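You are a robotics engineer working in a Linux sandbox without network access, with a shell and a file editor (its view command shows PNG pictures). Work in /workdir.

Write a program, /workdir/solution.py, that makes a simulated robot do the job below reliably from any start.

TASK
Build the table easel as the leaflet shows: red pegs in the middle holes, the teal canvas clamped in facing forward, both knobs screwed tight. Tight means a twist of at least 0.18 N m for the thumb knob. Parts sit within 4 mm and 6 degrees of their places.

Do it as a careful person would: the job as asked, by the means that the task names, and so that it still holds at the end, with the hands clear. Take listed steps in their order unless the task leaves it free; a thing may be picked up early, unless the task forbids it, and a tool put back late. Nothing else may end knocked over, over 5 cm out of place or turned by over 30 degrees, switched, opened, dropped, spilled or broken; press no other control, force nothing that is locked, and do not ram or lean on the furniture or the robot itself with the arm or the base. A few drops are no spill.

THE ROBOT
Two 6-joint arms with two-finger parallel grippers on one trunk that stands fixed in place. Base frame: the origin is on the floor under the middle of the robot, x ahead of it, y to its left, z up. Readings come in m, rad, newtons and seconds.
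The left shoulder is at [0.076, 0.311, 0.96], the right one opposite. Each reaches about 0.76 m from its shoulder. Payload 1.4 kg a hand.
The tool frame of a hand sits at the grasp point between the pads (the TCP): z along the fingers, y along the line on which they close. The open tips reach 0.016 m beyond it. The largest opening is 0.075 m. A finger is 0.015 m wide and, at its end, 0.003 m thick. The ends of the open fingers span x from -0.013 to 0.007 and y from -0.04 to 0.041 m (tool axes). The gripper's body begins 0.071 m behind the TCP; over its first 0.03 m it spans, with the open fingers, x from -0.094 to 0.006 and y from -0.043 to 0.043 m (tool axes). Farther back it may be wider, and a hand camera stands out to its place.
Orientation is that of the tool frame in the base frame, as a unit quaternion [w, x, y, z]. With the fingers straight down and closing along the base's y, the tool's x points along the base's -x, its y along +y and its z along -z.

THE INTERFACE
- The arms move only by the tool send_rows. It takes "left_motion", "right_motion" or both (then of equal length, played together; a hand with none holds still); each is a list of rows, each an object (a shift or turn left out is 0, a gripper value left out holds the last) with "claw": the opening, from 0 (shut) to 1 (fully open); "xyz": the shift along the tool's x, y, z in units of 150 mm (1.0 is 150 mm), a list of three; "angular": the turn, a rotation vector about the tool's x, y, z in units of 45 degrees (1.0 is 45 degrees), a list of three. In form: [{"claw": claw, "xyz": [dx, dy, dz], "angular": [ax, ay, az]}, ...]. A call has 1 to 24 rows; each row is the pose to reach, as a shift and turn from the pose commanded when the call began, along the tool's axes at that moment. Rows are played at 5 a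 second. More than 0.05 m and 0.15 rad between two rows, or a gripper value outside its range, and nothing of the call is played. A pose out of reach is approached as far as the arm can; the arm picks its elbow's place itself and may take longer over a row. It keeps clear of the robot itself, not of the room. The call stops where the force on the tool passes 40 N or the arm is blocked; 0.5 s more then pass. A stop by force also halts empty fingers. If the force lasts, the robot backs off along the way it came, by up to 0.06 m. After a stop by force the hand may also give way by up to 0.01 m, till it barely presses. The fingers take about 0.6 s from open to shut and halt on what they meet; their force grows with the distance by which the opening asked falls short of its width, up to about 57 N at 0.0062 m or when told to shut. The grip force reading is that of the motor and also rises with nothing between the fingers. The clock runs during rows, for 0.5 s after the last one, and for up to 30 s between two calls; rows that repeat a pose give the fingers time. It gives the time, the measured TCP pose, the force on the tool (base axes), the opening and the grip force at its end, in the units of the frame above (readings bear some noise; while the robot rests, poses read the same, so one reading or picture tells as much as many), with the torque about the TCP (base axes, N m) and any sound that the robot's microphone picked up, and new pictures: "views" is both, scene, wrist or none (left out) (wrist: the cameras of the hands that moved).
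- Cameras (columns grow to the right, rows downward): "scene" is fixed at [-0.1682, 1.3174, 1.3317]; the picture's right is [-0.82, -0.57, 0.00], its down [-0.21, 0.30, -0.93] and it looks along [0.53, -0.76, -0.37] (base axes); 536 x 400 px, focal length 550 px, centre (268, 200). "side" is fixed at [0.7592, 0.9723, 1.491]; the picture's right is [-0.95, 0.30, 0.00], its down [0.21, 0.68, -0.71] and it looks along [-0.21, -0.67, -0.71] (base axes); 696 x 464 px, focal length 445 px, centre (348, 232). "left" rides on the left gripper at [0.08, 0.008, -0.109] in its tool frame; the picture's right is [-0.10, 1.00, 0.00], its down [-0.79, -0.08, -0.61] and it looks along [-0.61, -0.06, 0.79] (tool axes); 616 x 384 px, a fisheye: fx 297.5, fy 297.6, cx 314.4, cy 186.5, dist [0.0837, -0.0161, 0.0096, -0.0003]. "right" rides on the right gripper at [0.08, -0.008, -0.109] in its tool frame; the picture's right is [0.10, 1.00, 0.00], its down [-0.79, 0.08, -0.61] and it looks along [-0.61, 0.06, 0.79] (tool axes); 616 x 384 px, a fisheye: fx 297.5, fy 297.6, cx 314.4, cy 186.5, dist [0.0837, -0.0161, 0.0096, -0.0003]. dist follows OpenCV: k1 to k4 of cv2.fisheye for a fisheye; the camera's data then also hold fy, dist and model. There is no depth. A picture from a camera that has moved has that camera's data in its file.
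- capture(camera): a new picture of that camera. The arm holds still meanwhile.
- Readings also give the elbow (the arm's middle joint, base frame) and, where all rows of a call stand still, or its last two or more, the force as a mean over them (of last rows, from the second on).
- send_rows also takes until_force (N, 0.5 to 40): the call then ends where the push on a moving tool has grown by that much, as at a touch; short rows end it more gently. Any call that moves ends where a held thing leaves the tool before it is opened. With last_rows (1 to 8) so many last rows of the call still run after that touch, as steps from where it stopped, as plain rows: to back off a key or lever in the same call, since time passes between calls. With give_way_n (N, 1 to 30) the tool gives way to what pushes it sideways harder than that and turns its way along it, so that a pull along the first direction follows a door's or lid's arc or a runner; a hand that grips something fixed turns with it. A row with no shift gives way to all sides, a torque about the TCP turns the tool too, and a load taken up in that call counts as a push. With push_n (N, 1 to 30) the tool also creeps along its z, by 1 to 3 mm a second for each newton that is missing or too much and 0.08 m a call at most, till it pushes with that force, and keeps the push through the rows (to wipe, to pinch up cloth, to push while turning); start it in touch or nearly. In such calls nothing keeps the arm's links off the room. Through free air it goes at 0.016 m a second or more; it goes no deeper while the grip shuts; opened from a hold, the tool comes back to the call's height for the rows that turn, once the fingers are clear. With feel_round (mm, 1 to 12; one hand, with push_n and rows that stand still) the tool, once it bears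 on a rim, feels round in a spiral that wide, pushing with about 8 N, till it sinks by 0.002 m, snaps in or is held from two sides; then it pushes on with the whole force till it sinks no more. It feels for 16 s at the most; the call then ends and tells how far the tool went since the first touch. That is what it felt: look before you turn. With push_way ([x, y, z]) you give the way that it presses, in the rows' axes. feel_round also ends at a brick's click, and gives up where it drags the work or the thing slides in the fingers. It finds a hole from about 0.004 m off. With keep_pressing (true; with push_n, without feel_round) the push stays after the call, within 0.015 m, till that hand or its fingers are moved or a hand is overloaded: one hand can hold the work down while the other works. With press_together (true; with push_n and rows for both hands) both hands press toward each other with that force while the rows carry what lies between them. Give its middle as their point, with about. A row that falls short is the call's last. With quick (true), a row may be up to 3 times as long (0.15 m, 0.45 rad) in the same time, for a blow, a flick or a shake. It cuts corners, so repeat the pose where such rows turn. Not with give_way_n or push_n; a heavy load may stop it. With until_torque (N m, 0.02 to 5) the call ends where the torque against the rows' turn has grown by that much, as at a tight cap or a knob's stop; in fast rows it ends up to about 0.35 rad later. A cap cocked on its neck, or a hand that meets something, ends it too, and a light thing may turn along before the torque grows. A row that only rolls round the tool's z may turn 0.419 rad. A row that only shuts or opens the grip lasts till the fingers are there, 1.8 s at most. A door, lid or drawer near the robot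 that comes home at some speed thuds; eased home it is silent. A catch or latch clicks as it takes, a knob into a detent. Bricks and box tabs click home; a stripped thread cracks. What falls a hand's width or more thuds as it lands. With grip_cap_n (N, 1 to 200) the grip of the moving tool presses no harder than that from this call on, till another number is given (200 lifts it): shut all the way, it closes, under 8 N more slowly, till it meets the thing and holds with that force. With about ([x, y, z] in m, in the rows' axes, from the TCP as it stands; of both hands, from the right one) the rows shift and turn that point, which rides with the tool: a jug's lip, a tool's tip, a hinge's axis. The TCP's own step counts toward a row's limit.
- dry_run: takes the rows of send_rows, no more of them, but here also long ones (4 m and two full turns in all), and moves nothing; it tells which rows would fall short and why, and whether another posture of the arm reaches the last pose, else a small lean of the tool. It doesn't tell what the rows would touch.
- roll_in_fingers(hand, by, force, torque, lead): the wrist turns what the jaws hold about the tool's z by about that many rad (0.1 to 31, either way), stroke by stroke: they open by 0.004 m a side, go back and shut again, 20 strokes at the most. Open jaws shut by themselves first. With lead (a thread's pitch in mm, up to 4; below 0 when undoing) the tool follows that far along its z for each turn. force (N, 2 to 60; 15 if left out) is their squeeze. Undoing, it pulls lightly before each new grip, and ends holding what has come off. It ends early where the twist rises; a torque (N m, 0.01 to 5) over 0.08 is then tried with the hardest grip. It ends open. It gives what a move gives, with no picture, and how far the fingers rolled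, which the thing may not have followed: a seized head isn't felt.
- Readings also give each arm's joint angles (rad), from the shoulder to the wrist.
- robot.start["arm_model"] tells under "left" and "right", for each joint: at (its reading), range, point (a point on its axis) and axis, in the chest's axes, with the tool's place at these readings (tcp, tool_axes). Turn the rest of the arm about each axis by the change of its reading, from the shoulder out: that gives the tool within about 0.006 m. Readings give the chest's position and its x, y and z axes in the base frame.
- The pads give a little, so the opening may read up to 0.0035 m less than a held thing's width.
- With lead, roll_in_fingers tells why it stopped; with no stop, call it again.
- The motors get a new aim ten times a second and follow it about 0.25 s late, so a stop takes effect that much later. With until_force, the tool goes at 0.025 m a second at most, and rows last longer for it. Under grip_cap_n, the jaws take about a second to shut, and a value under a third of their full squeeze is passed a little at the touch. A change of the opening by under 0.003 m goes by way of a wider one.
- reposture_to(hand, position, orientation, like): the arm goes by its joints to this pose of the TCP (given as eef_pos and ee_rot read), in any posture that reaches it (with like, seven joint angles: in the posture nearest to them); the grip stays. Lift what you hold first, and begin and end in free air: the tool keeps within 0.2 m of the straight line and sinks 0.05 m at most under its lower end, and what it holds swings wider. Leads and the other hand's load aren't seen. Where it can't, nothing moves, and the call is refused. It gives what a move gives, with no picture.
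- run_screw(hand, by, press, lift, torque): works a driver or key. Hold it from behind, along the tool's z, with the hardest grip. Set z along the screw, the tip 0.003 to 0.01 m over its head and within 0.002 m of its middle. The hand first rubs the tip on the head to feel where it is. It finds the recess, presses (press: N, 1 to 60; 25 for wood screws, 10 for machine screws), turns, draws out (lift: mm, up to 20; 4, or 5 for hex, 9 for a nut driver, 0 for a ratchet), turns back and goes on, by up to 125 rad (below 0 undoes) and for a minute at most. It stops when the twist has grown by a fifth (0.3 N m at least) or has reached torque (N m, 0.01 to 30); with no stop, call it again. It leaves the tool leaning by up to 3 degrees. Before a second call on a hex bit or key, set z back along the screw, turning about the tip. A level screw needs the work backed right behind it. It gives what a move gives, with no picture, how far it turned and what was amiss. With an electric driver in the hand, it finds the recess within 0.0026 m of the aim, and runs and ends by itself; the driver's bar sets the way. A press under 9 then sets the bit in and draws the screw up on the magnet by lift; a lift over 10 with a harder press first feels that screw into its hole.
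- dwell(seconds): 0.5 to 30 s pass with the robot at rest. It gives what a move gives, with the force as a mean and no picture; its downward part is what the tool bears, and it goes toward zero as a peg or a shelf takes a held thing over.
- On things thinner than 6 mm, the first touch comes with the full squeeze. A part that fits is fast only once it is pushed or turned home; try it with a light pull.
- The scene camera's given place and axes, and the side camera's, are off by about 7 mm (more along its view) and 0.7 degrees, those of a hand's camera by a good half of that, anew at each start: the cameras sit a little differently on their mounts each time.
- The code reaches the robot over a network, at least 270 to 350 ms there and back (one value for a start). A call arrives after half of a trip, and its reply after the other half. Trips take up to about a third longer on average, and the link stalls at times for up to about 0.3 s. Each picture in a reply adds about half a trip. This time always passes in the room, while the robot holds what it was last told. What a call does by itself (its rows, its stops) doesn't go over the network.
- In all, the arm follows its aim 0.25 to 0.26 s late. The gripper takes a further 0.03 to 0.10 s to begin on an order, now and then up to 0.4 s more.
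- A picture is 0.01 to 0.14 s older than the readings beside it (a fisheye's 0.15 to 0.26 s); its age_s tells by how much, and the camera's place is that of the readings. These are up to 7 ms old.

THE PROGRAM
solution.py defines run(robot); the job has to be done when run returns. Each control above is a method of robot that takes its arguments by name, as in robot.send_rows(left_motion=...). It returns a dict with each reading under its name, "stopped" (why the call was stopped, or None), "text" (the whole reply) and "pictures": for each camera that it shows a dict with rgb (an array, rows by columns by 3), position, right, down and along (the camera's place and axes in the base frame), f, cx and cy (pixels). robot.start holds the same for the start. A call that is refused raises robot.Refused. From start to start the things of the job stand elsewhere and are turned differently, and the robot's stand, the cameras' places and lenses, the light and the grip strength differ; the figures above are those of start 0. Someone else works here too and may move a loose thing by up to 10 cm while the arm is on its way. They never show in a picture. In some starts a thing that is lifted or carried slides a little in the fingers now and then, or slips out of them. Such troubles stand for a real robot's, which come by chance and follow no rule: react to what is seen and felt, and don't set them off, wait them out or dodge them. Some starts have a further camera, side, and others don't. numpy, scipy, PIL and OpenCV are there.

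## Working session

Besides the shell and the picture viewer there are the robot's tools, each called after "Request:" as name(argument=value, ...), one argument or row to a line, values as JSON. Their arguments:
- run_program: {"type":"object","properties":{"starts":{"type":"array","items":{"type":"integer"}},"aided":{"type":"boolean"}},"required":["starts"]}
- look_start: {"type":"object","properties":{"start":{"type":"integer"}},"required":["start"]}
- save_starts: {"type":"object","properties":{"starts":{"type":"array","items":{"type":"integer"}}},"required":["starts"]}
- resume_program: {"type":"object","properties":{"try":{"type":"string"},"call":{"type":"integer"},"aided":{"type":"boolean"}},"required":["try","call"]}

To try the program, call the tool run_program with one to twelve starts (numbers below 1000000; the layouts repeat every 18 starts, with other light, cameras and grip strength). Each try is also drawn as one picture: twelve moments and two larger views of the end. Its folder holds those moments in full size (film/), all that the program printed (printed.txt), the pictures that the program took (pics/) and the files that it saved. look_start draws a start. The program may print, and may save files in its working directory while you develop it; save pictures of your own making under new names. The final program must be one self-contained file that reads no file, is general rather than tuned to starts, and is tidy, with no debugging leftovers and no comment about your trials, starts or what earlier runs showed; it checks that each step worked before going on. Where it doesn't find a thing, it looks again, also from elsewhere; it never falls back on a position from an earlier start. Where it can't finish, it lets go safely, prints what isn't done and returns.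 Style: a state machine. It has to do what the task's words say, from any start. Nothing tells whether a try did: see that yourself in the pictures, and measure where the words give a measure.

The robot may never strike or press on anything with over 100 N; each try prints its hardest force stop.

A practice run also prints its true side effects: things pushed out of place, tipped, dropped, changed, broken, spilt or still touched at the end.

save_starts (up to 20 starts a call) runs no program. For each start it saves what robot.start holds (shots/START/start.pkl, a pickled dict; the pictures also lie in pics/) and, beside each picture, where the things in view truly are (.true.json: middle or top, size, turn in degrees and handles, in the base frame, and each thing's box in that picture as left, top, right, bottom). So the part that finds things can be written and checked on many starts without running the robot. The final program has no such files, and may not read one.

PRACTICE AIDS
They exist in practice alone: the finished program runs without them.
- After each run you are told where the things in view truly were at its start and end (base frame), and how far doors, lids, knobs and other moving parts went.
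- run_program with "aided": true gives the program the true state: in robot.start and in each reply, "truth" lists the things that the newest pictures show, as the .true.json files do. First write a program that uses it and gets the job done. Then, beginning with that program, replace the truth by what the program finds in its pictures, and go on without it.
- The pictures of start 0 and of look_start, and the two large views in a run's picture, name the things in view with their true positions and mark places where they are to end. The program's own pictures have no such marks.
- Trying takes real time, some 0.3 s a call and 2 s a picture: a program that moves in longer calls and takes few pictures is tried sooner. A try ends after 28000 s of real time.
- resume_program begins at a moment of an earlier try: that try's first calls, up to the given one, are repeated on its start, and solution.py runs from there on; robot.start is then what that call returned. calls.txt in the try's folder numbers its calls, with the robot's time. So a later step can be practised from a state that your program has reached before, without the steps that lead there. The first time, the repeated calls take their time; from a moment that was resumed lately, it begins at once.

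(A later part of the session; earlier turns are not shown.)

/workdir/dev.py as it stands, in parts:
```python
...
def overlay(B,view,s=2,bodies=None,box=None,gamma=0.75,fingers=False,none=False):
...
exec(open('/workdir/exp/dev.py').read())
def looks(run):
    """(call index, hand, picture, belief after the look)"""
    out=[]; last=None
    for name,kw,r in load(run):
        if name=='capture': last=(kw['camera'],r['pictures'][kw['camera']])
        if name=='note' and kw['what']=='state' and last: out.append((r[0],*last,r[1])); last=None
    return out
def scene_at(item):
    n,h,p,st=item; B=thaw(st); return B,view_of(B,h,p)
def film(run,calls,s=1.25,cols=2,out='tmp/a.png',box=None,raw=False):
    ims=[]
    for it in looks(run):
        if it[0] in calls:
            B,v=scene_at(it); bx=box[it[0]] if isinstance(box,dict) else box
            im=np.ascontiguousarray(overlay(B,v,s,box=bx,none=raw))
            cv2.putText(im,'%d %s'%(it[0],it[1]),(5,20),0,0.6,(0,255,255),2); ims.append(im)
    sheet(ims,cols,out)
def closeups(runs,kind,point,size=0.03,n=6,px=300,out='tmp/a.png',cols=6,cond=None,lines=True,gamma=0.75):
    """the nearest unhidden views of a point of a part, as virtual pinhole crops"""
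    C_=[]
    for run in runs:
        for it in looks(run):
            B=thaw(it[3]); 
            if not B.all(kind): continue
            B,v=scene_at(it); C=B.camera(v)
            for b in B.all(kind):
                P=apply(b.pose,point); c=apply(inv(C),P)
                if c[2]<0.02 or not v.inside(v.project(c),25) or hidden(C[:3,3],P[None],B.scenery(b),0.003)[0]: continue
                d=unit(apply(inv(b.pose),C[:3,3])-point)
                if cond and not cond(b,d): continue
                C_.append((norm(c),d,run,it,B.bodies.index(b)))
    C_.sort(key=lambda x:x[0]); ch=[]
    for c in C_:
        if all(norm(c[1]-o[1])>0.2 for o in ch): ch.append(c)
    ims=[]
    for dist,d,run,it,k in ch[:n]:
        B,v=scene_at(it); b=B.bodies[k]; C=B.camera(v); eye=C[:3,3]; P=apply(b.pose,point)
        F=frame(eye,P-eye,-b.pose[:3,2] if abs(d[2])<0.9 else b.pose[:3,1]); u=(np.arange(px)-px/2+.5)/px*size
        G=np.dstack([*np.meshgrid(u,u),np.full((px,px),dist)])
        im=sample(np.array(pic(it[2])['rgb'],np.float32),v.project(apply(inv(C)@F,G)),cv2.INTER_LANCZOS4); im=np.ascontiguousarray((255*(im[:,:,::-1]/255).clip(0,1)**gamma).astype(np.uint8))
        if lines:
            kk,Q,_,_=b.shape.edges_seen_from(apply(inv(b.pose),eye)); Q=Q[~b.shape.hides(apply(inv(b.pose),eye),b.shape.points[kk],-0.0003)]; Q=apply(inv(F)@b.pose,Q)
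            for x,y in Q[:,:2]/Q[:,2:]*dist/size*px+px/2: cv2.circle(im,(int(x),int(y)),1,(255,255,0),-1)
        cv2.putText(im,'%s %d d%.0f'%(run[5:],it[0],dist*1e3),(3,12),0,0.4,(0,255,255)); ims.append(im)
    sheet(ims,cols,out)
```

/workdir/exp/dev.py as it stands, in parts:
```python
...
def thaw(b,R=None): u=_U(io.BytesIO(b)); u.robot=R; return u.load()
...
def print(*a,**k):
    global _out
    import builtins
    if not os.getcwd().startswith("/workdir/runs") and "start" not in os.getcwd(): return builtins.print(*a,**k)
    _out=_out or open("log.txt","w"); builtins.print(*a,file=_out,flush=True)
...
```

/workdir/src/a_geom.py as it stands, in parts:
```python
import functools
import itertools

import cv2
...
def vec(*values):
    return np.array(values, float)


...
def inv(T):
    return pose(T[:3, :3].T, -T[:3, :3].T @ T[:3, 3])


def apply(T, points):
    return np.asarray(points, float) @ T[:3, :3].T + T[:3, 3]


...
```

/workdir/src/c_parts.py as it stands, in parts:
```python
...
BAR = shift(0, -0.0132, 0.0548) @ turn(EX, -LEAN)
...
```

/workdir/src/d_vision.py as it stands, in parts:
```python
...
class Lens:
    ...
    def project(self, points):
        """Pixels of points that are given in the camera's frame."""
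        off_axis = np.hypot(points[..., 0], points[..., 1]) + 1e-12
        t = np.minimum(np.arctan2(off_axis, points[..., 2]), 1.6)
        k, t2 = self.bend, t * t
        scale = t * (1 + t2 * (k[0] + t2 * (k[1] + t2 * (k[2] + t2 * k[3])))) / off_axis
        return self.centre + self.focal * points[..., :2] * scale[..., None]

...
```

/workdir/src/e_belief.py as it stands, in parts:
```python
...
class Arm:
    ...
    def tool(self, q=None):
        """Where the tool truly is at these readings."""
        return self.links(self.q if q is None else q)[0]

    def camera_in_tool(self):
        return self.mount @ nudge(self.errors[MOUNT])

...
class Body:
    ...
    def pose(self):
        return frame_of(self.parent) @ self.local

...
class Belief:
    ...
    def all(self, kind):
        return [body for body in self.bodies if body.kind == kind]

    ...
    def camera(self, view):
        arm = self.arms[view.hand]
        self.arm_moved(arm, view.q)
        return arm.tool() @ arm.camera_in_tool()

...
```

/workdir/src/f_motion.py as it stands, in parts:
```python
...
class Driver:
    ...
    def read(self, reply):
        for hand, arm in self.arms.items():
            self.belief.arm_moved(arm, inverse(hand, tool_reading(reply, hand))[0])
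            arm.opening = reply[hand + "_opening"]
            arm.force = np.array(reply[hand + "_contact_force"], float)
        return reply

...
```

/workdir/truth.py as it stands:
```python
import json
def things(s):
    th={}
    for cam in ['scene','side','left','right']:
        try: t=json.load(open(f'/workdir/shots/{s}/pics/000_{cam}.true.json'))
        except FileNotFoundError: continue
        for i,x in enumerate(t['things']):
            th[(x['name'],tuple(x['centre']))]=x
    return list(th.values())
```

Request:
run_program(
  starts=[5,10],
  aided=true,
)

```text
start 5: the program ran to its end; ended at 977 s after 443 calls; force stops 0; side effects: none; picture: runs/014_start5/film.png
truly, at the start (base frame, m): easel foot middle [0.511, 0.158, 0.769], turned -88.0 degrees; easel upright middle [0.474, 0.339, 0.747], turned -97.0 degrees; stop peg middle [0.534, -0.037, 0.747], turned 66.0 degrees; palette cup middle [0.429, -0.203, 0.754], turned 31.0 degrees; easel upright middle [0.47, 0.418, 0.747], turned -96.0 degrees; stop peg middle [0.62, -0.239, 0.747], turned 166.0 degrees; palette cup middle [0.614, -0.312, 0.754], turned -18.0 degrees; easel ledge middle [0.47, 0.512, 0.75], turned -7.0 degrees; teal canvas middle [0.664, -0.067, 0.797], turned -112.0 degrees; canvas clamp middle [0.416, -0.015, 0.749], turned -11.0 degrees; head rail middle [0.514, -0.116, 0.746], turned 175.0 degrees; thumb knob middle [0.391, -0.113, 0.75], turned -3.0 degrees; thumb knob middle [0.351, -0.165, 0.75], turned -51.0 degrees; peg block middle [0.562, -0.225, 0.753], turned -90.0 degrees; canvas block middle [0.664, -0.067, 0.753], turned -112.0 degrees
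truly, at the end (base frame, m): easel foot middle [0.531, 0.158, 0.769], turned -176.0 degrees; easel upright middle [0.582, 0.155, 0.888], turned -176.0 degrees; stop peg middle [0.581, 0.174, 0.827], turned -176.0 degrees; palette cup middle [0.429, -0.203, 0.754], turned 31.0 degrees; easel upright middle [0.482, 0.147, 0.888], turned -176.0 degrees; stop peg middle [0.481, 0.167, 0.827], turned 176.0 degrees; palette cup middle [0.614, -0.312, 0.754], turned -18.0 degrees; easel ledge middle [0.531, 0.175, 0.845], turned -176.0 degrees; teal canvas middle [0.534, 0.165, 0.899], turned -176.0 degrees; canvas clamp middle [0.533, 0.146, 0.951], turned -176.0 degrees; head rail middle [0.536, 0.125, 1.003], turned -176.0 degrees; thumb knob middle [0.391, -0.113, 0.75], turned -3.0 degrees; thumb knob middle [0.351, -0.165, 0.75], turned -51.0 degrees; canvas block middle [0.664, -0.067, 0.753], turned -112.0 degrees; peg block middle [0.562, -0.225, 0.753], turned -90.0 degrees
== upright0 26
== upright1 61
== peg2 100
== peg3 160
== ledge4 214
== canvas5 311
== clamp6 344
== rail7 407

start 10: the program ran to its end; ended at 187 s after 92 calls; force stops 0; side effects: easel upright0 is still touched; picture: runs/014_start10/film.png
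truly, at the start (base frame, m): easel foot middle [0.529, 0.32, 0.769], turned -100.0 degrees; easel upright middle [0.477, 0.499, 0.747], turned -87.0 degrees; stop peg middle [0.491, -0.034, 0.747], turned -61.0 degrees; palette cup middle [0.685, 0.135, 0.754], turned 105.0 degrees; easel upright middle [0.468, 0.579, 0.747], turned -86.0 degrees; stop peg middle [0.369, -0.067, 0.747], turned -52.0 degrees; palette cup middle [0.529, 0.096, 0.754], turned -116.0 degrees; easel ledge middle [0.457, 0.699, 0.75], turned -158.0 degrees; teal canvas middle [0.615, 0.082, 0.797], turned -90.0 degrees; canvas clamp middle [0.387, 0.09, 0.748], turned -179.0 degrees; head rail middle [0.759, -0.102, 0.746], turned -154.0 degrees; thumb knob middle [0.694, 0.031, 0.75], turned -59.0 degrees; thumb knob middle [0.438, -0.044, 0.75], turned -27.0 degrees; canvas block middle [0.615, 0.082, 0.753], turned -90.0 degrees
truly, at the end (base frame, m): easel foot middle [0.529, 0.32, 0.769], turned -100.0 degrees; easel upright middle [0.552, 0.365, 0.93], turned -99.0 degrees; stop peg middle [0.491, -0.034, 0.747], turned -61.0 degrees; palette cup middle [0.685, 0.135, 0.754], turned 105.0 degrees; easel upright middle [0.468, 0.579, 0.747], turned -86.0 degrees; stop peg middle [0.369, -0.067, 0.747], turned -52.0 degrees; palette cup middle [0.529, 0.096, 0.754], turned -116.0 degrees; easel ledge middle [0.457, 0.699, 0.75], turned -158.0 degrees; teal canvas middle [0.615, 0.082, 0.797], turned -90.0 degrees; canvas clamp middle [0.387, 0.09, 0.748], turned -179.0 degrees; head rail middle [0.759, -0.102, 0.746], turned -154.0 degrees; thumb knob middle [0.694, 0.031, 0.75], turned -59.0 degrees; thumb knob middle [0.438, -0.044, 0.75], turned -27.0 degrees; canvas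 block middle [0.615, 0.082, 0.753], turned -90.0 degrees; easel leaflet middle [0.765, 0.612, 0.873], turned -89.0 degrees; peg block middle [0.562, -0.075, 0.753], turned -90.0 degrees
== upright0 26
FAILED Trouble('the upright does not enter')
```

```bash
cd /workdir; grep -v "^  look" runs/014_start5/log.txt | tail -n +16 | sed 's/  */ /g' | cut -c1-200 | head -150
```

```text
CK cal call 26
== upright0 26
fetch upright 19 16 (np.float64(1.313014159553377), 'left', 17)
 grip miss [ -0.4 -0.0 -0.3 0.0 0.2 0.1] opening 0.0191
 in hand change [ 0.1 0.9 -0.5 0.6 -0.1 -0.0]
CK at_upright0 call 39
lined [ 2.0 -1.0 6.0 0.1 -0.0 0.4] bias [ -0.7 -0.4 2.8 -3.0 -1.8 0.2]
lined [ -0.5 -0.8 5.1 -0.2 -0.1 -0.3] bias [ -0.5 -1.4 1.7 0.7 -0.0 1.7]
 in [ 0.6 1.4 33.1 -0.2 0.1 0.1]
 adv 29.1 [ 0.2 0.2 31.5 -0.3 0.1 0.1]
 adv 27.5 [ 1.4 -0.1 27.2 -0.2 -0.0 0.2]
 adv 24.0 [ -0.3 0.8 24.2 -0.2 0.1 0.3]
seen [ -0.0 -0.2 24.1 -0.2 -0.1 0.3] [([0.521, 0.208, 0.916], -87.0, 12), ([0.47, 0.418, 0.747], -96.0, 90)]
 adv 19.1 [ 0.3 0.3 18.9 0.1 -0.0 0.3]
 adv 10.9 [ -0.0 0.6 10.0 0.2 -0.1 0.0]
 adv -2.8 [ -0.2 1.0 -3.2 -0.2 0.2 -0.1]
seen [ -0.1 -0.5 -2.7 -0.4 0.2 -0.2] [([0.515, 0.208, 0.89], -87.0, 12), ([0.47, 0.418, 0.747], -96.0, 90)]
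released [ -0.0 -0.4 -3.6 0.4 0.1 -0.3] [([0.516, 0.208, 0.888], -88.0, 13), ([0.47, 0.418, 0.747], -96.0, 90)] [([0.51, 0.158, 0.769], -88.0, 0)]
CK upright0 call 61
== upright1 61
fetch upright 25 15 (np.float64(1.3624074813011435), 'left', 19)
 grip miss [ -1.7 0.0 -0.0 0.0 -0.0 -0.1] opening 0.0193
 in hand change [ 0.4 0.9 -0.0 0.5 -0.3 0.1]
CK at_upright1 call 77
lined [ -1.8 0.1 6.7 -0.1 -0.2 -0.3] bias [ 0.3 2.8 1.0 -3.4 1.8 1.3]
lined [ -0.6 0.3 3.4 0.3 -0.4 -0.2] bias [ 0.5 0.6 1.9 -4.1 0.8 1.6]
 in [ -1.4 -1.8 35.2 -0.5 0.5 0.0]
 adv 31.2 [ -1.4 -2.0 34.7 -0.6 0.4 -0.0]
 adv 30.7 [ -1.8 -3.3 34.9 -1.0 0.7 -0.2]
 adv 30.9 [ 0.1 -0.0 30.7 -0.3 0.2 -0.1]
 adv 24.3 [ -1.1 0.8 24.4 -0.2 0.4 0.1]
seen [ 0.3 0.4 23.9 0.3 0.2 0.4] [([0.516, 0.208, 0.888], -88.0, 13), ([0.525, 0.109, 0.915], -87.0, 12)]
 adv 18.9 [ 0.3 1.9 17.0 0.4 -0.1 0.2]
 adv 9.0 [ 0.3 2.1 5.8 0.7 -0.1 -0.1]
 adv -3.0 [ 0.7 1.9 -4.0 0.3 -0.1 0.0]
seen [ -1.5 0.4 -3.9 0.1 -0.2 -0.4] [([0.515, 0.208, 0.888], -88.0, 13), ([0.519, 0.108, 0.888], -88.0, 12)]
released [ -0.2 -0.1 -3.3 0.4 0.0 -0.3] [([0.515, 0.208, 0.888], -88.0, 13), ([0.519, 0.108, 0.888], -88.0, 13)] [([0.51, 0.158, 0.769], -88.0, 0)]
CK upright1 call 100
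== peg2 100
fetch peg 143 3 []
 stop 1.3599885108972956 [ 367.6 156.0 747.0]
 grip miss [ -1.1 1.9 -1.1 -0.3 -0.4 0.3] opening 0.0126
 in hand change [ 0.0 0.1 -0.6 0.3 0.2 0.0]
fetch peg 141 7 (np.float64(1.1491381387704203), 'left', 24)
 grip miss [ -0.8 -0.3 -0.3 0.3 0.1 0.1] opening 0.0125
 in hand change [ 0.0 0.0 0.0 0.0 0.0 0.0]
CK at_peg2 call 136
lined [ -1.7 1.0 5.9 -0.4 0.4 -0.1] bias [ -0.3 0.6 1.0 -4.6 -1.6 -0.8]
lined [ 1.3 1.2 4.3 0.3 -0.4 0.2] bias [ -0.5 0.6 1.3 -1.9 -0.9 -0.8]
lined [ -0.5 -0.2 5.4 -0.1 -0.0 -0.1] bias [ -1.6 -0.4 2.3 -2.8 -0.2 0.1]
 in [ 0.1 -1.1 18.2 -0.1 -0.1 -0.1]
 adv 14.2 [ 0.3 0.1 15.0 -0.1 0.1 -0.1]
 adv 10.0 [ 0.0 0.4 10.2 0.3 -0.2 -0.2]
seen [ 0.2 -0.0 9.7 0.1 -0.3 -0.2] [([0.486, 0.207, 0.83], -82.0, 79), ([0.62, -0.239, 0.747], 166.0, 90)]
 adv 4.7 [ -0.4 1.3 3.0 0.7 0.1 -0.4]
 adv -3.0 [ 0.5 -0.8 -0.4 -0.6 0.0 0.1]
 adv -3.0 [ 0.0 -0.2 -0.7 -0.6 0.3 0.3]
seen [ 0.1 -0.6 -0.4 -0.7 0.3 0.3] [([0.496, 0.207, 0.827], -81.0, 78), ([0.62, -0.239, 0.747], 166.0, 90)]
released [ -0.3 -1.0 -0.6 0.5 0.0 -0.0] [([0.496, 0.208, 0.827], -81.0, 81), ([0.62, -0.239, 0.747], 166.0, 90)] [([0.51, 0.158, 0.769], -88.0, 0)]
CK peg2 call 160
== peg3 160
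fetch peg 202 1 []
 stop 1.0566855076812227 [ 478.2 -310.0 747.0]
 grip miss [ -1.2 -1.3 -1.6 0.3 -0.2 -0.2] opening 0.0126
 in hand change [ 0.0 0.7 0.4 0.3 0.2 0.0]
fetch peg 202 10 (np.float64(0.913990344723161), 'right', 7)
 grip miss [ 0.3 -0.5 -2.4 0.2 -0.0 -0.3] opening 0.0127
 in hand change [ 0.2 0.2 -0.5 -0.4 -0.1 -0.0]
CK at_peg3 call 194
lined [ 0.2 -3.3 9.1 -0.4 0.1 0.3] bias [ -1.9 0.4 -2.1 0.5 1.6 -0.2]
lined [ -1.2 -0.8 5.7 -0.0 0.0 -0.0] bias [ -2.8 0.2 -2.0 1.6 2.5 1.2]
 in [ 0.9 -0.1 17.3 -0.2 -0.3 0.1]
 adv 13.3 [ -0.1 0.3 13.6 -0.1 -0.3 -0.0]
 adv 10.0 [ 0.3 0.1 10.3 -0.0 -0.5 0.2]
seen [ -0.7 -0.6 10.5 -0.1 -0.5 0.2] [([0.496, 0.208, 0.827], -81.0, 81), ([0.491, 0.108, 0.83], -104.0, 78)]
 adv 5.5 [ 0.6 2.1 0.8 0.6 -0.3 0.1]
 adv -3.0 [ 0.1 -0.2 -3.5 0.1 -0.2 0.0]
seen [ -0.4 -0.9 -0.1 0.1 -0.1 0.1] [([0.498, 0.209, 0.827], -81.0, 81), ([0.503, 0.111, 0.828], -104.0, 78)]
released [ -0.1 -0.3 0.2 0.1 1.5 -0.0] [([0.498, 0.209, 0.827], -81.0, 81), ([0.502, 0.111, 0.827], -100.0, 81)] [([0.512, 0.16, 0.769], -87.0, 0)]
CK peg3 call 214
== ledge4 214
arrange 10 [ 528.9 148.6 -177.7] [ 9.0 9.9 9.1 9.8 -2.0 -2.0 -2.0 9.9] [] t 12.0 1.1
 hold left 72 10
 grip miss [ 0.1 -0.4 -0.3 0.1 -0.2 -0.1] opening 0.0279
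 slid [ -1.6 -1.4 -0.1 0.7 -0.8 2.2] [ 0.7 0.2 4.1 6.1 -12.3 -27.2]
 slid [ -3.1 -0.3 0.1 0.5 -0.7 1.2] [ -3.7 1.8 -0.7 15.8 -14.1 -40.0]
 slid [ -0.9 1.8 0.5 0.5 -0.5 0.6] [ -6.1 1.2 -0.4 22.7 -12.5 -48.0]
 slid [ 0.7 3.4 0.6 0.4 -0.3 0.5] [ -3.1 -1.9 5.1 26.2 -13.7 -59.2]
 slid [ 3.1 3.5 0.0 0.4 -0.4 -0.5] [ -0.2 -3.1 6.4 28.2 -7.4 -60.1]
 slid [ 4.1 -0.2 -0.5 0.1 -0.3 -0.8] [ -1.6 0.8 -0.4 26.1 0.6 -51.2]
 slid [ 2.5 -0.2 -1.5 -0.4 -0.3 -0.2] [ 0.5 1.7 -0.2 18.4 -2.0 -50.0]
 slid [ 0.1 -3.5 -1.7 -0.5 -0.4 0.2] [ -3.2 1.2 2.2 9.4 -6.4 -48.1]
 slid [ -1.6 -7.8 -2.0 -0.7 -0.3 1.0] [ -11.2 1.7 2.2 7.2 -14.9 -52.0]
 slid [ -1.5 -7.2 -1.8 -0.7 -0.2 0.8] [ -18.5 2.2 2.8 4.1 -23.3 -54.5]
 easel at [ -3.6 -11.8 0.0 0.0 -0.0 1.5]
CK pre_ledge4 call 236
fetch ledge 13 32 []
 stop 1.2871744430993657 [ 494.6 456.5 740.0]
 grip miss [ -0.3 0.3 -0.1 -0.0 0.0 -0.0] opening 0.0573
 in hand change [ -0.3 0.1 -0.2 0.4 0.3 -0.1]
fetch ledge 13 69 (np.float64(1.0907298837592991), 'left', 110)
 grip miss [ 0.3 0.7 -0.4 -0.3 -0.2 -0.1] opening 0.0575
 in hand change [ -0.4 1.0 -0.5 0.0 -0.5 -0.6]
CK at_ledge4 call 268
lined [ 2.2 1.0 2.9 -0.3 -0.5 -0.3] bias [ -0.4 0.2 -1.3 -4.2 1.9 0.4]
lined [ -0.9 1.5 4.7 0.1 -0.1 -0.0] bias [ 0.4 -1.0 -1.5 -2.8 1.9 0.0]
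 in [ -2.2 2.3 189.4 0.3 0.4 0.1]
 adv 185.4 [ 0.1 2.0 185.8 0.1 -0.2 -0.2]
 adv 179.4 [ -1.8 2.3 180.6 0.1 0.2 0.1]
 adv 170.3 [ -0.4 3.7 171.0 0.0 0.1 -0.3]
 adv 168.0 [ -1.0 2.3 169.2 0.1 0.2 0.0]
seen [ -0.7 2.3 168.4 0.2 0.1 0.2] [([0.533, 0.137, 1.01], -176.0, 12)]
 adv 163.4 [ -0.1 0.4 162.5 -0.1 -0.3 0.0]
 adv 154.5 [ -0.6 1.8 157.4 0.4 0.5 0.2]
 adv 152.4 [ 0.4 0.8 152.2 0.0 0.0 0.2]
 adv 148.0 [ 0.4 0.6 148.4 0.0 0.1 0.2]
seen [ 0.6 0.0 148.1 -0.2 0.1 0.2] [([0.532, 0.143, 0.991], -176.0, 13)]
 adv 143.1 [ -1.2 0.1 146.2 -0.1 0.2 0.4]
 adv 141.2 [ 0.0 -0.4 140.9 0.0 -0.0 0.3]
 adv 132.9 [ -0.0 -1.1 135.7 -0.0 0.1 0.4]
 adv 130.7 [ 0.5 1.5 132.8 -0.0 0.2 0.1]
 adv 127.8 [ -0.9 0.6 129.1 -0.0 0.2 0.1]
 adv 121.1 [ -1.4 0.1 122.1 0.0 0.2 0.2]
 adv 109.3 [ -0.4 0.5 109.4 -0.1 0.2 0.2]
 adv 89.4 [ -0.5 0.7 92.9 0.2 0.4 0.2]
 adv 87.9 [ -1.2 -0.3 88.6 0.0 0.2 0.3]
 adv 80.6 [ -1.6 0.0 81.3 0.1 0.1 0.3]
 adv 68.5 [ -0.2 1.4 68.7 -0.2 0.0 0.1]
 adv 48.7 [ 0.0 0.8 50.4 0.1 0.1 0.1]
 adv 30.4 [ 0.5 0.4 30.9 -0.3 -0.0 0.2]
 adv 10.9 [ 0.2 0.5 13.0 0.2 0.2 0.3]
 adv 8.0 [ 1.4 0.3 6.9 0.0 -0.0 0.2]
 adv -1.1 [ -0.3 0.1 -0.0 0.1 0.1 0.0]
 adv -3.0 [ -0.3 -0.3 -0.7 -0.2 0.0 0.1]
seen [ -0.5 -0.3 -0.4 -0.6 0.1 -0.3] [([0.532, 0.175, 0.845], -176.0, 13)]
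released [ 0.0 0.7 -1.4 4.3 -0.2 -0.2] [([0.531, 0.176, 0.845], -176.0, 8)] [([0.532, 0.159, 0.769], -176.0, 0)]
CK ledge4 call 311
== canvas5 311
fetch canvas 16 22 (np.float64(1.1081884617616216), 'right', 22)
 grip miss [ 1.1 0.6 -1.5 -0.2 0.1 0.2] opening 0.0154
 in hand change [ 1.5 0.9 -0.2 0.7 -0.9 0.1]
CK at_canvas5 call 326
lined [ -0.0 -4.0 8.5 -0.5 0.1 0.3] bias [ -1.0 2.5 -0.7 3.1 -1.4 -0.7]
lined [ -0.3 -0.0 4.5 -0.0 -0.1 -0.1] bias [ -1.3 2.9 -3.0 5.8 -1.1 -1.9]
 in [ 0.1 0.2 1.2 0.2 -0.2 -0.2]
 adv 1.0 [ -1.3 -3.3 2.0 -0.2 -0.0 -0.0]
seen [ -2.9 -2.4 2.0 -0.4 -0.1 -0.1] [([0.534, 0.168, 0.906], -176.0, 12)]
 adv -3.0 [ -2.0 -0.4 -2.8 -0.2 0.2 -0.0]
seen [ -2.9 1.2 -3.3 -0.6 -0.0 -0.6] [([0.533, 0.167, 0.9], -176.0, 12)]
released [ -2.2 2.3 -2.6 1.1 -0.1 0.9] [([0.534, 0.166, 0.899], -176.0, 12)] [([0.531, 0.158, 0.769], -176.0, 0)]
```

```bash
cd /workdir; grep -v "^  look" runs/014_start5/log.txt | tail -n +166 | sed 's/  */ /g' | cut -c1-200 | head -90; ls -l --time-style=full-iso runs/014_start5/ck_* | awk '{print $7,$9}' | sort | cut -c1-8,19- | tr '\n' ' '; echo; grep -v "^  look" runs/014_start10/log.txt | tail -n +16 | sed 's/  */ /g' | cut -c1-160 | head -32
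```

```text
CK canvas5 call 344
== clamp6 344
fetch clamp 9 66 []
 stop 1.4368075427097713 [ 346.2 21.5 740.0]
 grip miss [ -1.7 1.4 -0.5 0.0 -0.3 -0.2] opening 0.0472
 in hand change [ -0.5 0.1 0.5 0.1 0.2 0.1]
fetch clamp 10 59 (np.float64(1.3012670029017857), 'left', 74)
 grip miss [ -0.9 0.1 -0.8 -0.0 -0.1 0.1] opening 0.0472
 in hand change [ 0.0 0.0 0.0 0.0 0.0 0.0]
CK at_clamp6 call 379
lined [ -0.0 -1.1 5.4 -0.2 0.1 0.2] bias [ 0.0 -0.4 0.3 0.6 -0.6 -0.4]
 in [ -0.6 1.9 73.8 0.2 -0.0 -0.3]
 adv 69.8 [ 1.4 -0.4 68.9 -0.0 -0.3 -0.3]
 adv 62.5 [ 1.7 -0.6 59.5 -0.2 -0.3 0.1]
 adv 56.0 [ 0.2 1.5 54.7 0.0 -0.2 0.0]
seen [ 0.4 4.9 55.3 -0.1 -0.1 -0.2] [([0.531, 0.13, 1.004], -175.0, 12)]
 adv 50.3 [ 0.3 1.4 49.1 0.1 -0.2 -0.1]
 adv 41.1 [ 0.6 -0.1 43.3 0.0 -0.0 0.1]
 adv 38.3 [ 0.3 0.2 38.1 0.3 0.1 0.1]
seen [ 1.1 1.0 36.7 -3.1 0.5 0.1] [([0.531, 0.138, 0.988], -175.0, 11)]
 adv 31.7 [ -0.1 -0.2 31.2 -0.3 -0.2 0.2]
 adv 23.2 [ -0.6 0.2 23.8 0.2 0.2 -0.1]
 adv 11.0 [ -0.8 -0.5 12.1 0.3 0.3 -0.1]
 adv -3.0 [ -0.9 -0.6 0.3 0.2 0.5 0.3]
 adv -3.0 [ -1.3 -0.7 -0.2 0.3 0.4 0.2]
 adv -3.0 [ -0.6 0.5 -0.1 0.3 0.6 -0.0]
 adv -3.0 [ -2.3 -0.7 -0.3 0.2 0.5 -0.1]
seen [ -0.8 1.3 2.1 3.3 0.1 -0.4] [([0.533, 0.146, 0.953], -176.0, 8)]
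released [ -0.4 0.9 0.1 -1.3 -0.0 -0.4] [([0.533, 0.146, 0.951], -176.0, 14)] [([0.531, 0.158, 0.769], -176.0, 0)]
CK clamp6 call 407
== rail7 407
fetch rail 15 21 (np.float64(1.2486496250901369), 'left', 20)
 grip miss [ -1.9 -2.1 0.0 0.4 -0.5 -0.6] opening 0.0209
 in hand change [ 0.1 -0.1 0.3 0.0 -0.8 0.2]
CK at_rail7 call 424
lined [ 1.1 0.4 5.6 -0.4 -0.2 -0.0] bias [ 1.5 -1.5 3.0 -4.8 -2.2 -1.3]
 in [ -0.2 -0.4 17.7 0.0 -0.1 0.0]
 adv 13.7 [ 0.0 -1.2 12.4 -0.2 -0.2 -0.0]
seen [ 0.3 0.2 12.5 -0.3 -0.2 -0.3] [([0.533, 0.123, 1.015], -176.0, 12)]
 adv 7.5 [ -0.7 0.8 6.7 0.3 0.1 -0.1]
 adv -1.3 [ -1.0 0.5 1.1 0.4 0.2 -0.2]
 adv -3.0 [ -2.1 0.0 1.3 0.6 0.5 -0.2]
 adv -3.0 [ -2.2 -0.4 1.6 0.6 1.0 0.1]
 adv -3.0 [ -2.3 -0.1 1.9 0.7 1.1 -0.0]
seen [ -2.2 0.7 2.1 1.4 1.1 -0.3] [([0.536, 0.125, 1.004], -176.0, 12)]
released [ -2.0 1.0 0.8 1.4 -0.0 -0.4] [([0.536, 0.125, 1.003], -176.0, 13)] [([0.531, 0.158, 0.769], -176.0, 0)]
CK rail7 call 443
21:45:00 runs/014_start5/ck_cal.pkl 21:46:20 runs/014_start5/ck_at_upright0.pkl 21:48:05 runs/014_start5/ck_upright0.pkl 21:49:51 runs/014_start5/ck_at_upright1.pkl 21:51:48 runs/014_start5/ck_upright1.pkl 21:54:39 runs/014_start5/ck_at_peg2.pkl 21:56:11 runs/014_start5/ck_peg2.pkl 21:58:24 runs/014_start5/ck_at_peg3.pkl 21:59:50 runs/014_start5/ck_peg3.pkl 22:01:46 runs/014_start5/ck_pre_ledge4.pkl 22:04:04 runs/014_start5/ck_at_ledge4.pkl 22:07:07 runs/014_start5/ck_ledge4.pkl 22:08:18 runs/014_start5/ck_at_canvas5.pkl 22:09:34 runs/014_start5/ck_canvas5.pkl 22:11:57 runs/014_start5/ck_at_clamp6.pkl 22:14:15 runs/014_start5/ck_clamp6.pkl 22:15:27 runs/014_start5/ck_at_rail7.pkl 22:16:58 runs/014_start5/ck_rail7.pkl 
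CK cal call 26
== upright0 26
fetch upright 12 14 (np.float64(1.346033406791434), 'left', 19)
 grip miss [ 0.8 0.4 -0.7 -0.1 0.0 -0.1] opening 0.0191
 in hand change [ 0.0 0.9 -0.4 0.4 0.0 0.0]
CK at_upright0 call 39
lined [ 0.8 -0.2 7.9 -0.3 -0.2 -0.1] bias [ -0.9 3.0 -1.3 1.6 -1.4 2.2]
 in [ -0.1 -2.8 33.4 -0.6 -0.3 -0.2]
 adv 29.4 [ 0.4 -3.4 33.4 -0.7 -0.3 -0.1]
 adv 29.4 [ -0.4 -4.1 33.4 -0.7 -0.0 -0.1]
 adv 29.4 [ 0.1 -5.2 33.8 -0.9 -0.5 -0.1]
seen [ 1.2 -5.5 33.9 -1.0 -0.7 -0.1] [([0.554, 0.364, 0.925], -100.0, 11), ([0.468, 0.579, 0.747], -86.0, 90)]
lined [ -1.4 -0.5 3.2 0.2 0.3 -0.2] bias [ -0.6 0.3 -1.5 3.7 -1.1 1.4]
 in [ 0.8 -0.7 33.3 -0.2 -0.2 0.2]
 adv 29.3 [ -0.3 -0.9 33.4 -0.4 -0.2 -0.1]
 adv 29.4 [ 0.1 -0.7 32.4 -0.4 0.1 0.1]
 adv 28.4 [ 1.5 -0.8 31.8 -0.5 -0.6 0.0]
seen [ 2.2 1.2 31.7 0.5 -0.9 0.0] [([0.551, 0.365, 0.923], -100.0, 12), ([0.468, 0.579, 0.747], -86.0, 90)]
lined [ -0.1 -0.5 2.5 0.6 0.4 -0.3] bias [ -1.3 -1.5 0.5 0.7 0.0 1.2]
lined [ 0.2 -0.3 5.2 0.3 0.1 -0.1] bias [ -1.0 -1.4 1.4 -1.5 0.7 1.3]
 in [ -1.3 -0.9 34.6 -0.6 -0.3 -0.2]
 adv 30.6 [ -0.2 -1.1 34.5 -0.4 -0.0 0.1]
 adv 30.5 [ -0.2 -2.1 34.5 -0.7 -0.1 0.1]
 adv 30.5 [ 1.2 -2.0 34.4 -0.9 -0.7 0.1]
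seen [ 1.8 -2.9 34.0 -0.9 -0.6 -0.4] [([0.552, 0.364, 0.925], -100.0, 11), ([0.468, 0.579, 0.747], -86.0, 90)]
lined [ 1.3 0.5 5.3 0.0 0.1 0.4] bias [ -0.7 -1.4 0.9 -0.4 -0.2 0.9]
 in [ -0.7 -1.2 34.5 -0.4 -0.3 -0.2]
 adv 30.5 [ -0.8 -1.5 34.3 -0.7 -0.1 -0.2]
 adv 30.3 [ -0.8 -2.4 34.4 -0.6 -0.3 -0.0]
 adv 30.4 [ 0.3 0.1 33.6 -0.5 -0.3 -0.1]
seen [ 1.8 0.0 33.5 -0.4 -0.3 -0.2] [([0.55, 0.366, 0.925], -100.0, 11), ([0.468, 0.579, 0.747], -86.0, 90)]
lined [ -0.3 -1.3 6.5 -0.1 0.1 -0.0] bias [ -0.7 -1.6 1.6 -0.4 0.4 0.9]
```

View /workdir/runs/014_start5/film.png

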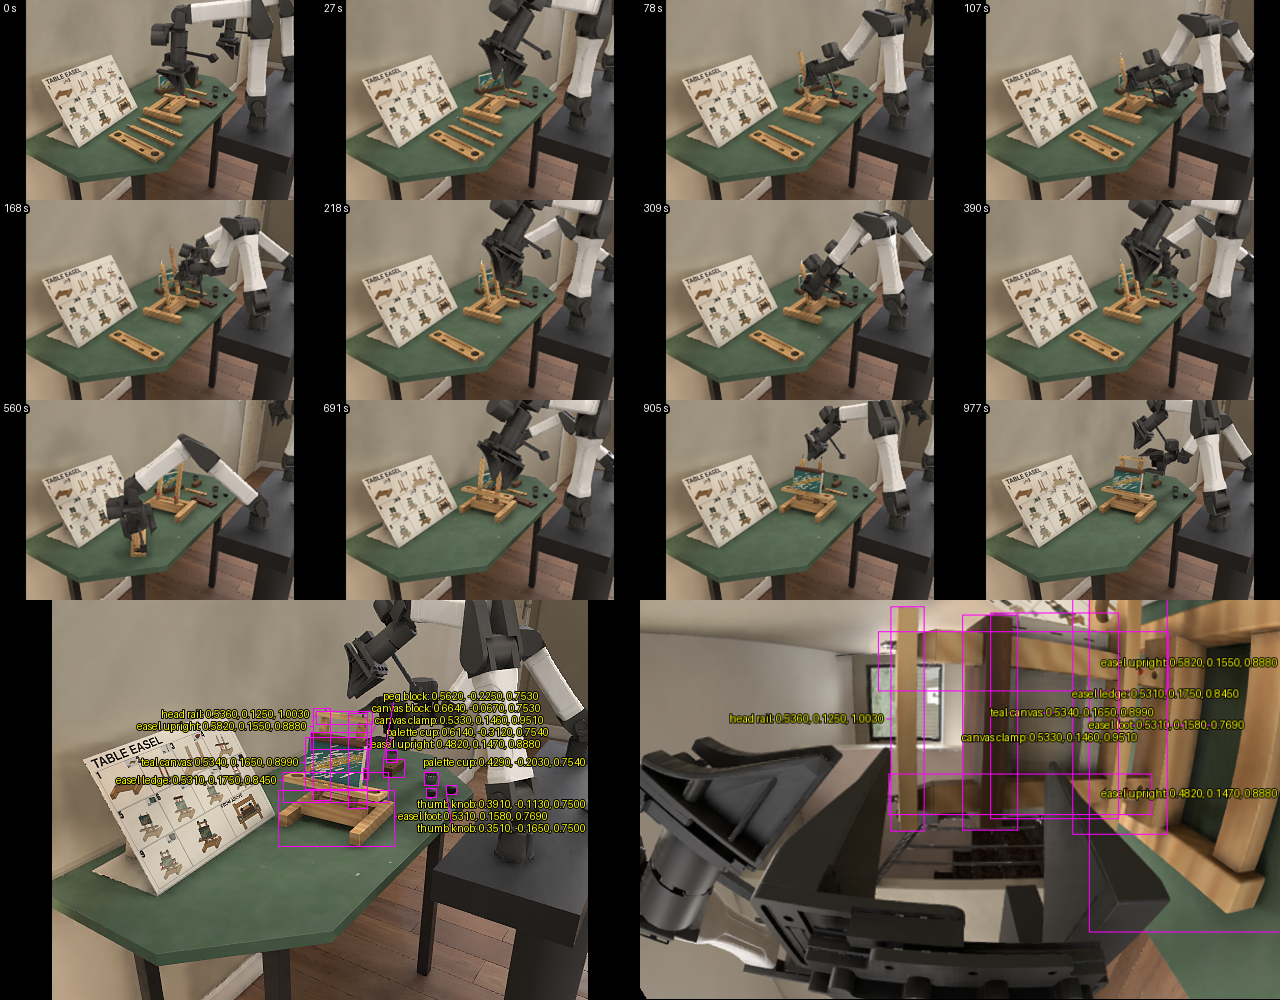

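```bash
cd /workdir; export OMP_NUM_THREADS=1; grep "^  look" runs/014_start10/log.txt | sed -n 4,12p | cut -c1-110; cat > t.py <<'E'
from dev import *
film('runs/014_start10',[41,42],s=1.25,cols=2,out='tmp/b.png')
ims=[]
for it in looks('runs/014_start10'):
    if it[0] in (39,42,48,57,67):
        B,v=scene_at(it); f=B.all('foot')[0]; p=v.project(apply(inv(B.camera(v))@f.pose@BAR,vec(-0.05,0,0.005))); bx=(int(p[0]-22),int(p[1]-22),int(p[0]+22),int(p[1]+22)); print(it[0],it[1],bx,apply(inv(f.pose@BAR),B.camera(v)[:3,3])*1e3)
        if it[1]=='right': ims.append(np.vstack([overlay(B,v,7,box=bx),overlay(B,v,7,box=bx,none=True)]))
a=np.hstack(ims); b=cv2.imread('tmp/b.png'); cv2.imwrite('tmp/a.png',np.vstack([b,np.pad(a,((0,0),(0,b.shape[1]-a.shape[1]),(0,0)))]))
E
python3 t.py
```

```text
  look l 36 foo 0.84/22 lea 0.25/95 upr 0.92/101 can 0.81/8 can 0.41/63
  look r 39 foo 0.93/178 lea 0.78/14 upr 0.87/159 upr 0.83/84 cla 0.93/19
  look l 41 foo 0.90/31 lea 0.27/94 upr 0.90/120 can 0.82/5 can 0.38/61
  look r 42 foo 0.93/179 lea 0.79/14 upr 0.83/162 upr 0.84/84 cla 0.93/19
  look l 47 foo 0.84/42 lea 0.27/96 upr 0.89/119 can 0.35/61
  look r 48 foo 0.92/176 lea 0.79/14 upr 0.83/157 upr 0.83/84 cla 0.92/18
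  look l 51 foo 0.86/38 lea 0.60/96 upr 0.93/101 can 0.75/4 can 0.37/61
  look r 52 foo 0.93/176 lea 0.81/13 upr 0.81/163 upr 0.83/84 cla 0.92/18
  look l 57 foo 0.90/28 lea 0.70/97 upr 0.88/119 can 0.33/59
39 right (327, 61, 371, 105) [ 167.0   38.8  188.9]
42 right (327, 62, 371, 106) [ 166.9   38.6  189.3]
48 right (327, 61, 371, 105) [ 166.3   37.7  188.8]
57 left (264, -21, 308, 22) [ -61.2 -124.4   -0.9]
```

View /workdir/tmp/a.png

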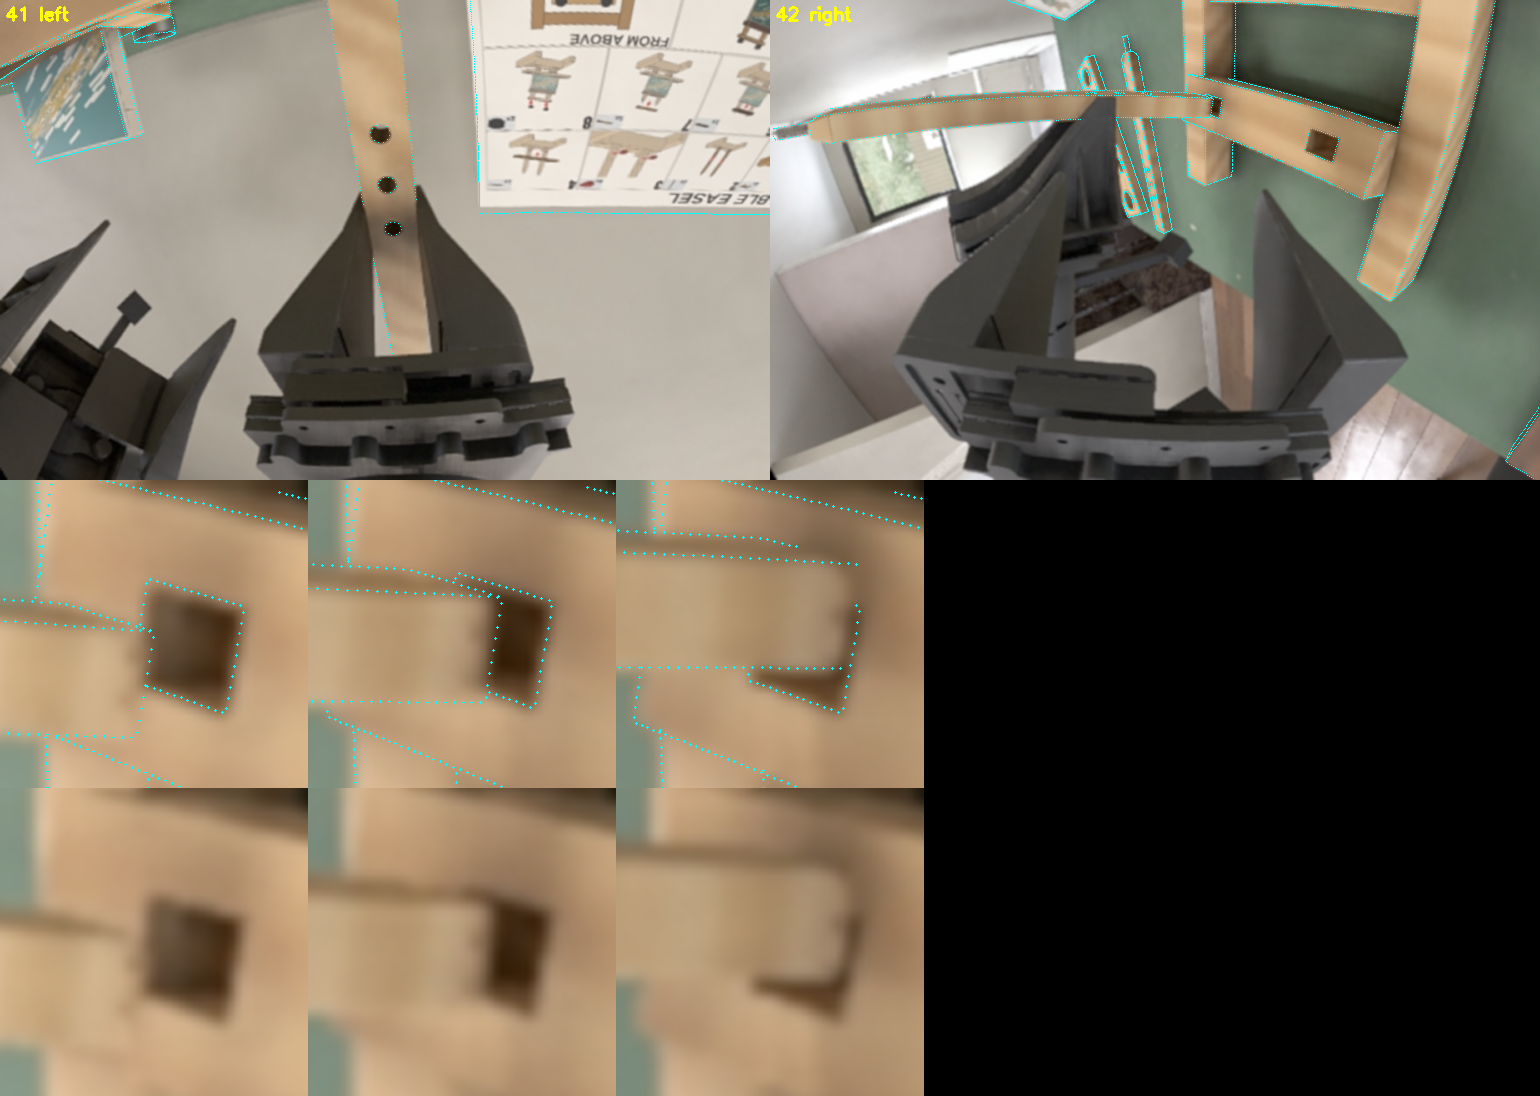

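```bash
cd /workdir; wc -l bundle.py cad.py cadp.py; cat cadp.py | head -40; sed -n 1,200p cad.py | cut -c1-200 | head -70
```

```text
   94 bundle.py
   49 cad.py
   32 cadp.py
  175 total
from cad import *
P0=dict(
 sk_w=28,sk_h=32,sk_r=2, rb_y=78,rb_d=28,rb_z0=6,rb_z1=26,
 lean=12, cb_y=-10,cb_z=55,cb_d=36,cb_h=46,cb_w=180, m_x=50,m_w=21,m_d=15,m_y=0,
 u_len=250,u_ch=10,u_cw=15,u_cd=10,u_sr=3,u_h0=75,u_dh=18,u_hr=3.4,
 l_h=14,l_hy=12,l_hw=22,l_hd=16,l_cx=106,l_cy=0,l_cr=17,l_lw=150,l_ly=-20,l_ld=5,l_lh=20,
 c_hy=10,c_hw=22,c_hd=16,c_z0=4,c_ld=5,
 r_hr=3.8)
def shapes(P):
    p=type('P',(),{k:v*1e-3 for k,v in P.items()})
    S={}
    B=shift(0,p.cb_y,p.cb_z)@turn(EX,-rad(P['lean']))
    sk=[np.vstack([slab(p.sk_w,0.205-2*p.sk_r*0,0,p.sk_h,x=s*(0.113-p.sk_w/2))]) for s in (-1,1)]
    S['easel foot']=([*sk,slab(0.226-2*p.sk_w+0.004,p.rb_d,p.rb_z0,p.rb_z1,y=p.rb_y),apply(B,slab(p.cb_w,p.cb_d,-p.cb_h,0))],
        [(apply(B,oblong(p.m_w,p.m_d,0,s*p.m_x,p.m_y)),B[:3,2]) for s in (-1,1)])
    X=turn(EX,np.pi/2)
    S['easel upright']=([slab(0.02,0.014,0,p.u_len-p.u_ch),np.vstack([oblong(0.02,0.014,p.u_len-p.u_ch),oblong(p.u_cw,p.u_cd,p.u_len)]),turned((p.u_sr,p.u_len),(p.u_sr,0.267))],
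        [(apply(shift(0,0,p.u_h0+k*p.u_dh)@X,circle(p.u_hr,s*0.007,sides=12)),-s*EY) for s in (-1,1) for k in (-1,0,1)])
    S['easel ledge']=([slab(0.262,0.058,0,p.l_h),slab(p.l_lw,p.l_ld,p.l_h,p.l_lh,y=p.l_ly)],
        [(oblong(p.l_hw,p.l_hd,p.l_h,s*p.m_x,p.l_hy),EZ) for s in (-1,1)]+[(circle(p.l_cr,p.l_h,s*p.l_cx,p.l_cy,32),EZ) for s in (-1,1)])
    S['canvas clamp']=([slab(0.14,0.048,p.c_z0,0.017),slab(0.14,p.c_ld,0,p.c_z0,y=-0.024+p.c_ld/2)],[(oblong(p.c_hw,p.c_hd,0.017,s*p.m_x,p.c_hy),EZ) for s in (-1,1)])
    S['head rail']=([slab(0.14,0.022,0,0.012)],[(circle(p.r_hr,0.012,s*p.m_x,0,12),EZ) for s in (-1,1)])
    S['peg block']=([slab(0.084,0.032,0,0.026)],[])
    S['canvas block']=([slab(0.176,0.06,0,0.026)],[])
    S['teal canvas']=([slab(0.152,0.016,0,0.102)],[])
    return S
def true_pose(x):
    c=x['centre'];y=rad(x['yaw'])
    if x['name']=='easel upright': return flat(c[0],c[1],0.747,y)@turn(EX,-np.pi/2)@shift(0,0,-0.1335)
    return flat(c[0],c[1],x['foot_top_z'][0],y)
P1=dict(P0,sk_w=28,sk_h=34,rb_y=77.6,rb_d=30,rb_z0=7,rb_z1=27,lean=12,cb_y=-13.2,cb_z=54.8,cb_d=38,cb_h=44,cb_w=170,m_x=50,m_w=20.4,m_d=14.4,
 u_len=246,u_ch=7,u_cw=13,u_cd=8,u_sr=3,u_h0=70,u_dh=20,u_hr=3.3,l_h=14,l_hy=14,l_hw=21.3,l_hd=15,l_cx=106,l_cy=-1,l_cr=16.5,l_lw=152,l_ly=-20,l_ld=5,l_lh=20,c_hy=9,c_hw=21,c_hd=15,c_z0=4,r_hr=3.6)
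# offline tools for measuring the parts
import sys; sys.path.insert(0,'/workdir/src')
from b_shapes import *
from lg import *
from truth import things
class Cam:
    def __init__(s,p):
        s.f=p['f'];s.fy=p.get('fy',p['f']);s.cx=p['cx'];s.cy=p['cy'];s.dist=p.get('dist')
        R=np.column_stack([p['right'],p['down'],p['along']]);u,_,vt=np.linalg.svd(R)
        s.T=pose(u@vt,p['position']); s.T0=s.T.copy()
        s.bgr=img(p) if 'png' in p else p['rgb'][:,:,::-1].copy()
    def proj(s,P):
        if s.dist is None: return np.column_stack([s.cx+s.f*P[:,0]/P[:,2],s.cy+s.fy*P[:,1]/P[:,2]])
        r=np.hypot(P[:,0],P[:,1])+1e-12;t=np.arctan2(r,P[:,2]);t2=t*t;k=s.dist
        d=t*(1+t2*(k[0]+t2*(k[1]+t2*(k[2]+t2*k[3]))))/r
        return np.column_stack([s.cx+s.f*d*P[:,0],s.cy+s.fy*d*P[:,1]])
    def world(s,P): return s.proj(apply(inv(s.T),P))
    def rays(s,uv):
        uv=np.atleast_2d(np.array(uv,float));x=(uv[:,0]-s.cx)/s.f;y=(uv[:,1]-s.cy)/s.fy
        if s.dist is None: return np.column_stack([x,y,np.ones(len(x))])
        d=np.hypot(x,y)+1e-12;t=d.copy();k=s.dist
        for _ in range(12): t2=t*t;t=d/(1+t2*(k[0]+t2*(k[1]+t2*(k[2]+t2*k[3]))))
        return np.column_stack([np.sin(t)*x/d,np.sin(t)*y/d,np.cos(t)])
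    def on_plane(s,uv,z):
        r=s.rays(uv)@s.T[:3,:3].T; return s.T[:3,3]+r*((z-s.T[2,3])/r[:,2:3])
def ortho(c,x0,x1,y0,y1,z,res=0.0005):
    X,Y=np.meshgrid(np.arange(x1,x0,-res),np.arange(y1,y0,-res),indexing='ij')
    uv=c.world(np.column_stack([X.ravel(),Y.ravel(),np.full(X.size,z)])).astype(np.float32)
    return cv2.remap(c.bgr,uv[:,0].reshape(X.shape),uv[:,1].reshape(X.shape),cv2.INTER_CUBIC)
def visible(shape,eye):
    v=eye-shape.points; f1=(v*shape.normals[0]).sum(1)>0; f2=(v*shape.normals[1]).sum(1)>0
    ok=np.where(shape.sharp,f1|f2,f1!=f2); idx=np.flatnonzero(ok)
    return idx[~shape.hides(eye,shape.points[idx],-0.0003)]
def draw(c,items,s=2,box=None):
    im=cv2.resize(c.bgr,None,fx=s,fy=s,interpolation=cv2.INTER_CUBIC)
    for shape,T in items:
        A=inv(c.T)@T; idx=visible(shape,inv(A)[:3,3]); P=apply(A,shape.points[idx]); P=P[P[:,2]>0.01]
        for u in (c.proj(P)+0.5)*s-0.5:
            if 0<=u[0]<im.shape[1] and 0<=u[1]<im.shape[0]: cv2.circle(im,(int(round(u[0])),int(round(u[1]))),1 if s>2.5 else 0,(255,255,0),-1)
    if box: im=im[int(box[1]*s):int(box[3]*s),int(box[0]*s):int(box[2]*s)]
    return im
def grid(c,box,s):
    im=cv2.resize(c.bgr,None,fx=s,fy=s,interpolation=cv2.INTER_CUBIC)[box[1]*s:box[3]*s,box[0]*s:box[2]*s].copy()
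    im=(255*(im/255.)**0.7).astype(np.uint8)
    for x in range(-(-box[0]//20)*20,box[2],20):
        for y in range(-(-box[1]//20)*20,box[3],20): cv2.drawMarker(im,(int((x+.5-box[0])*s),int((y+.5-box[1])*s)),(255,255,0),0,5)
        cv2.putText(im,str(x),(int((x-box[0])*s)-10,12),0,0.4,(0,255,255))
    for y in range(-(-box[1]//20)*20,box[3],20): cv2.putText(im,str(y),(0,int((y-box[1])*s)+5),0,0.4,(0,255,255))
    return im
```

```bash
cd /workdir; export OMP_NUM_THREADS=1; python3 - <<'E'
s=open('dev.py').read()
s=s.replace("def looks(run):","import functools\n@functools.lru_cache(3)\ndef looks(run):")
s=s.replace("""            B=thaw(it[3]); 
            if not B.all(kind): continue
            B,v=scene_at(it); C=B.camera(v)
""","""            B=thaw(it[3]); a=B.arms[it[1]]; v=a.lens; C=a.tool()@a.camera_in_tool()
""")
open('dev.py','w').write(s)
E
cat > t.py <<'E'
from dev import *
R=['runs/014_start5']; rows=[]
for kind,p,size,cond in (('peg',vec(0,0,-0.003),0.05,None),('knob',vec(0,0,0.01),0.05,None),('cup',vec(0,0,0.014),0.06,None),('upright',vec(0,0,0.252),0.05,None)):
    closeups(R,kind,p,size,5,cols=5,cond=cond); rows.append(cv2.imread('tmp/a.png'))
cv2.imwrite('tmp/a.png',np.vstack(rows))
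E
time python3 t.py
```

```text
real	0m10.577s
user	0m9.211s
sys	0m0.446s
```

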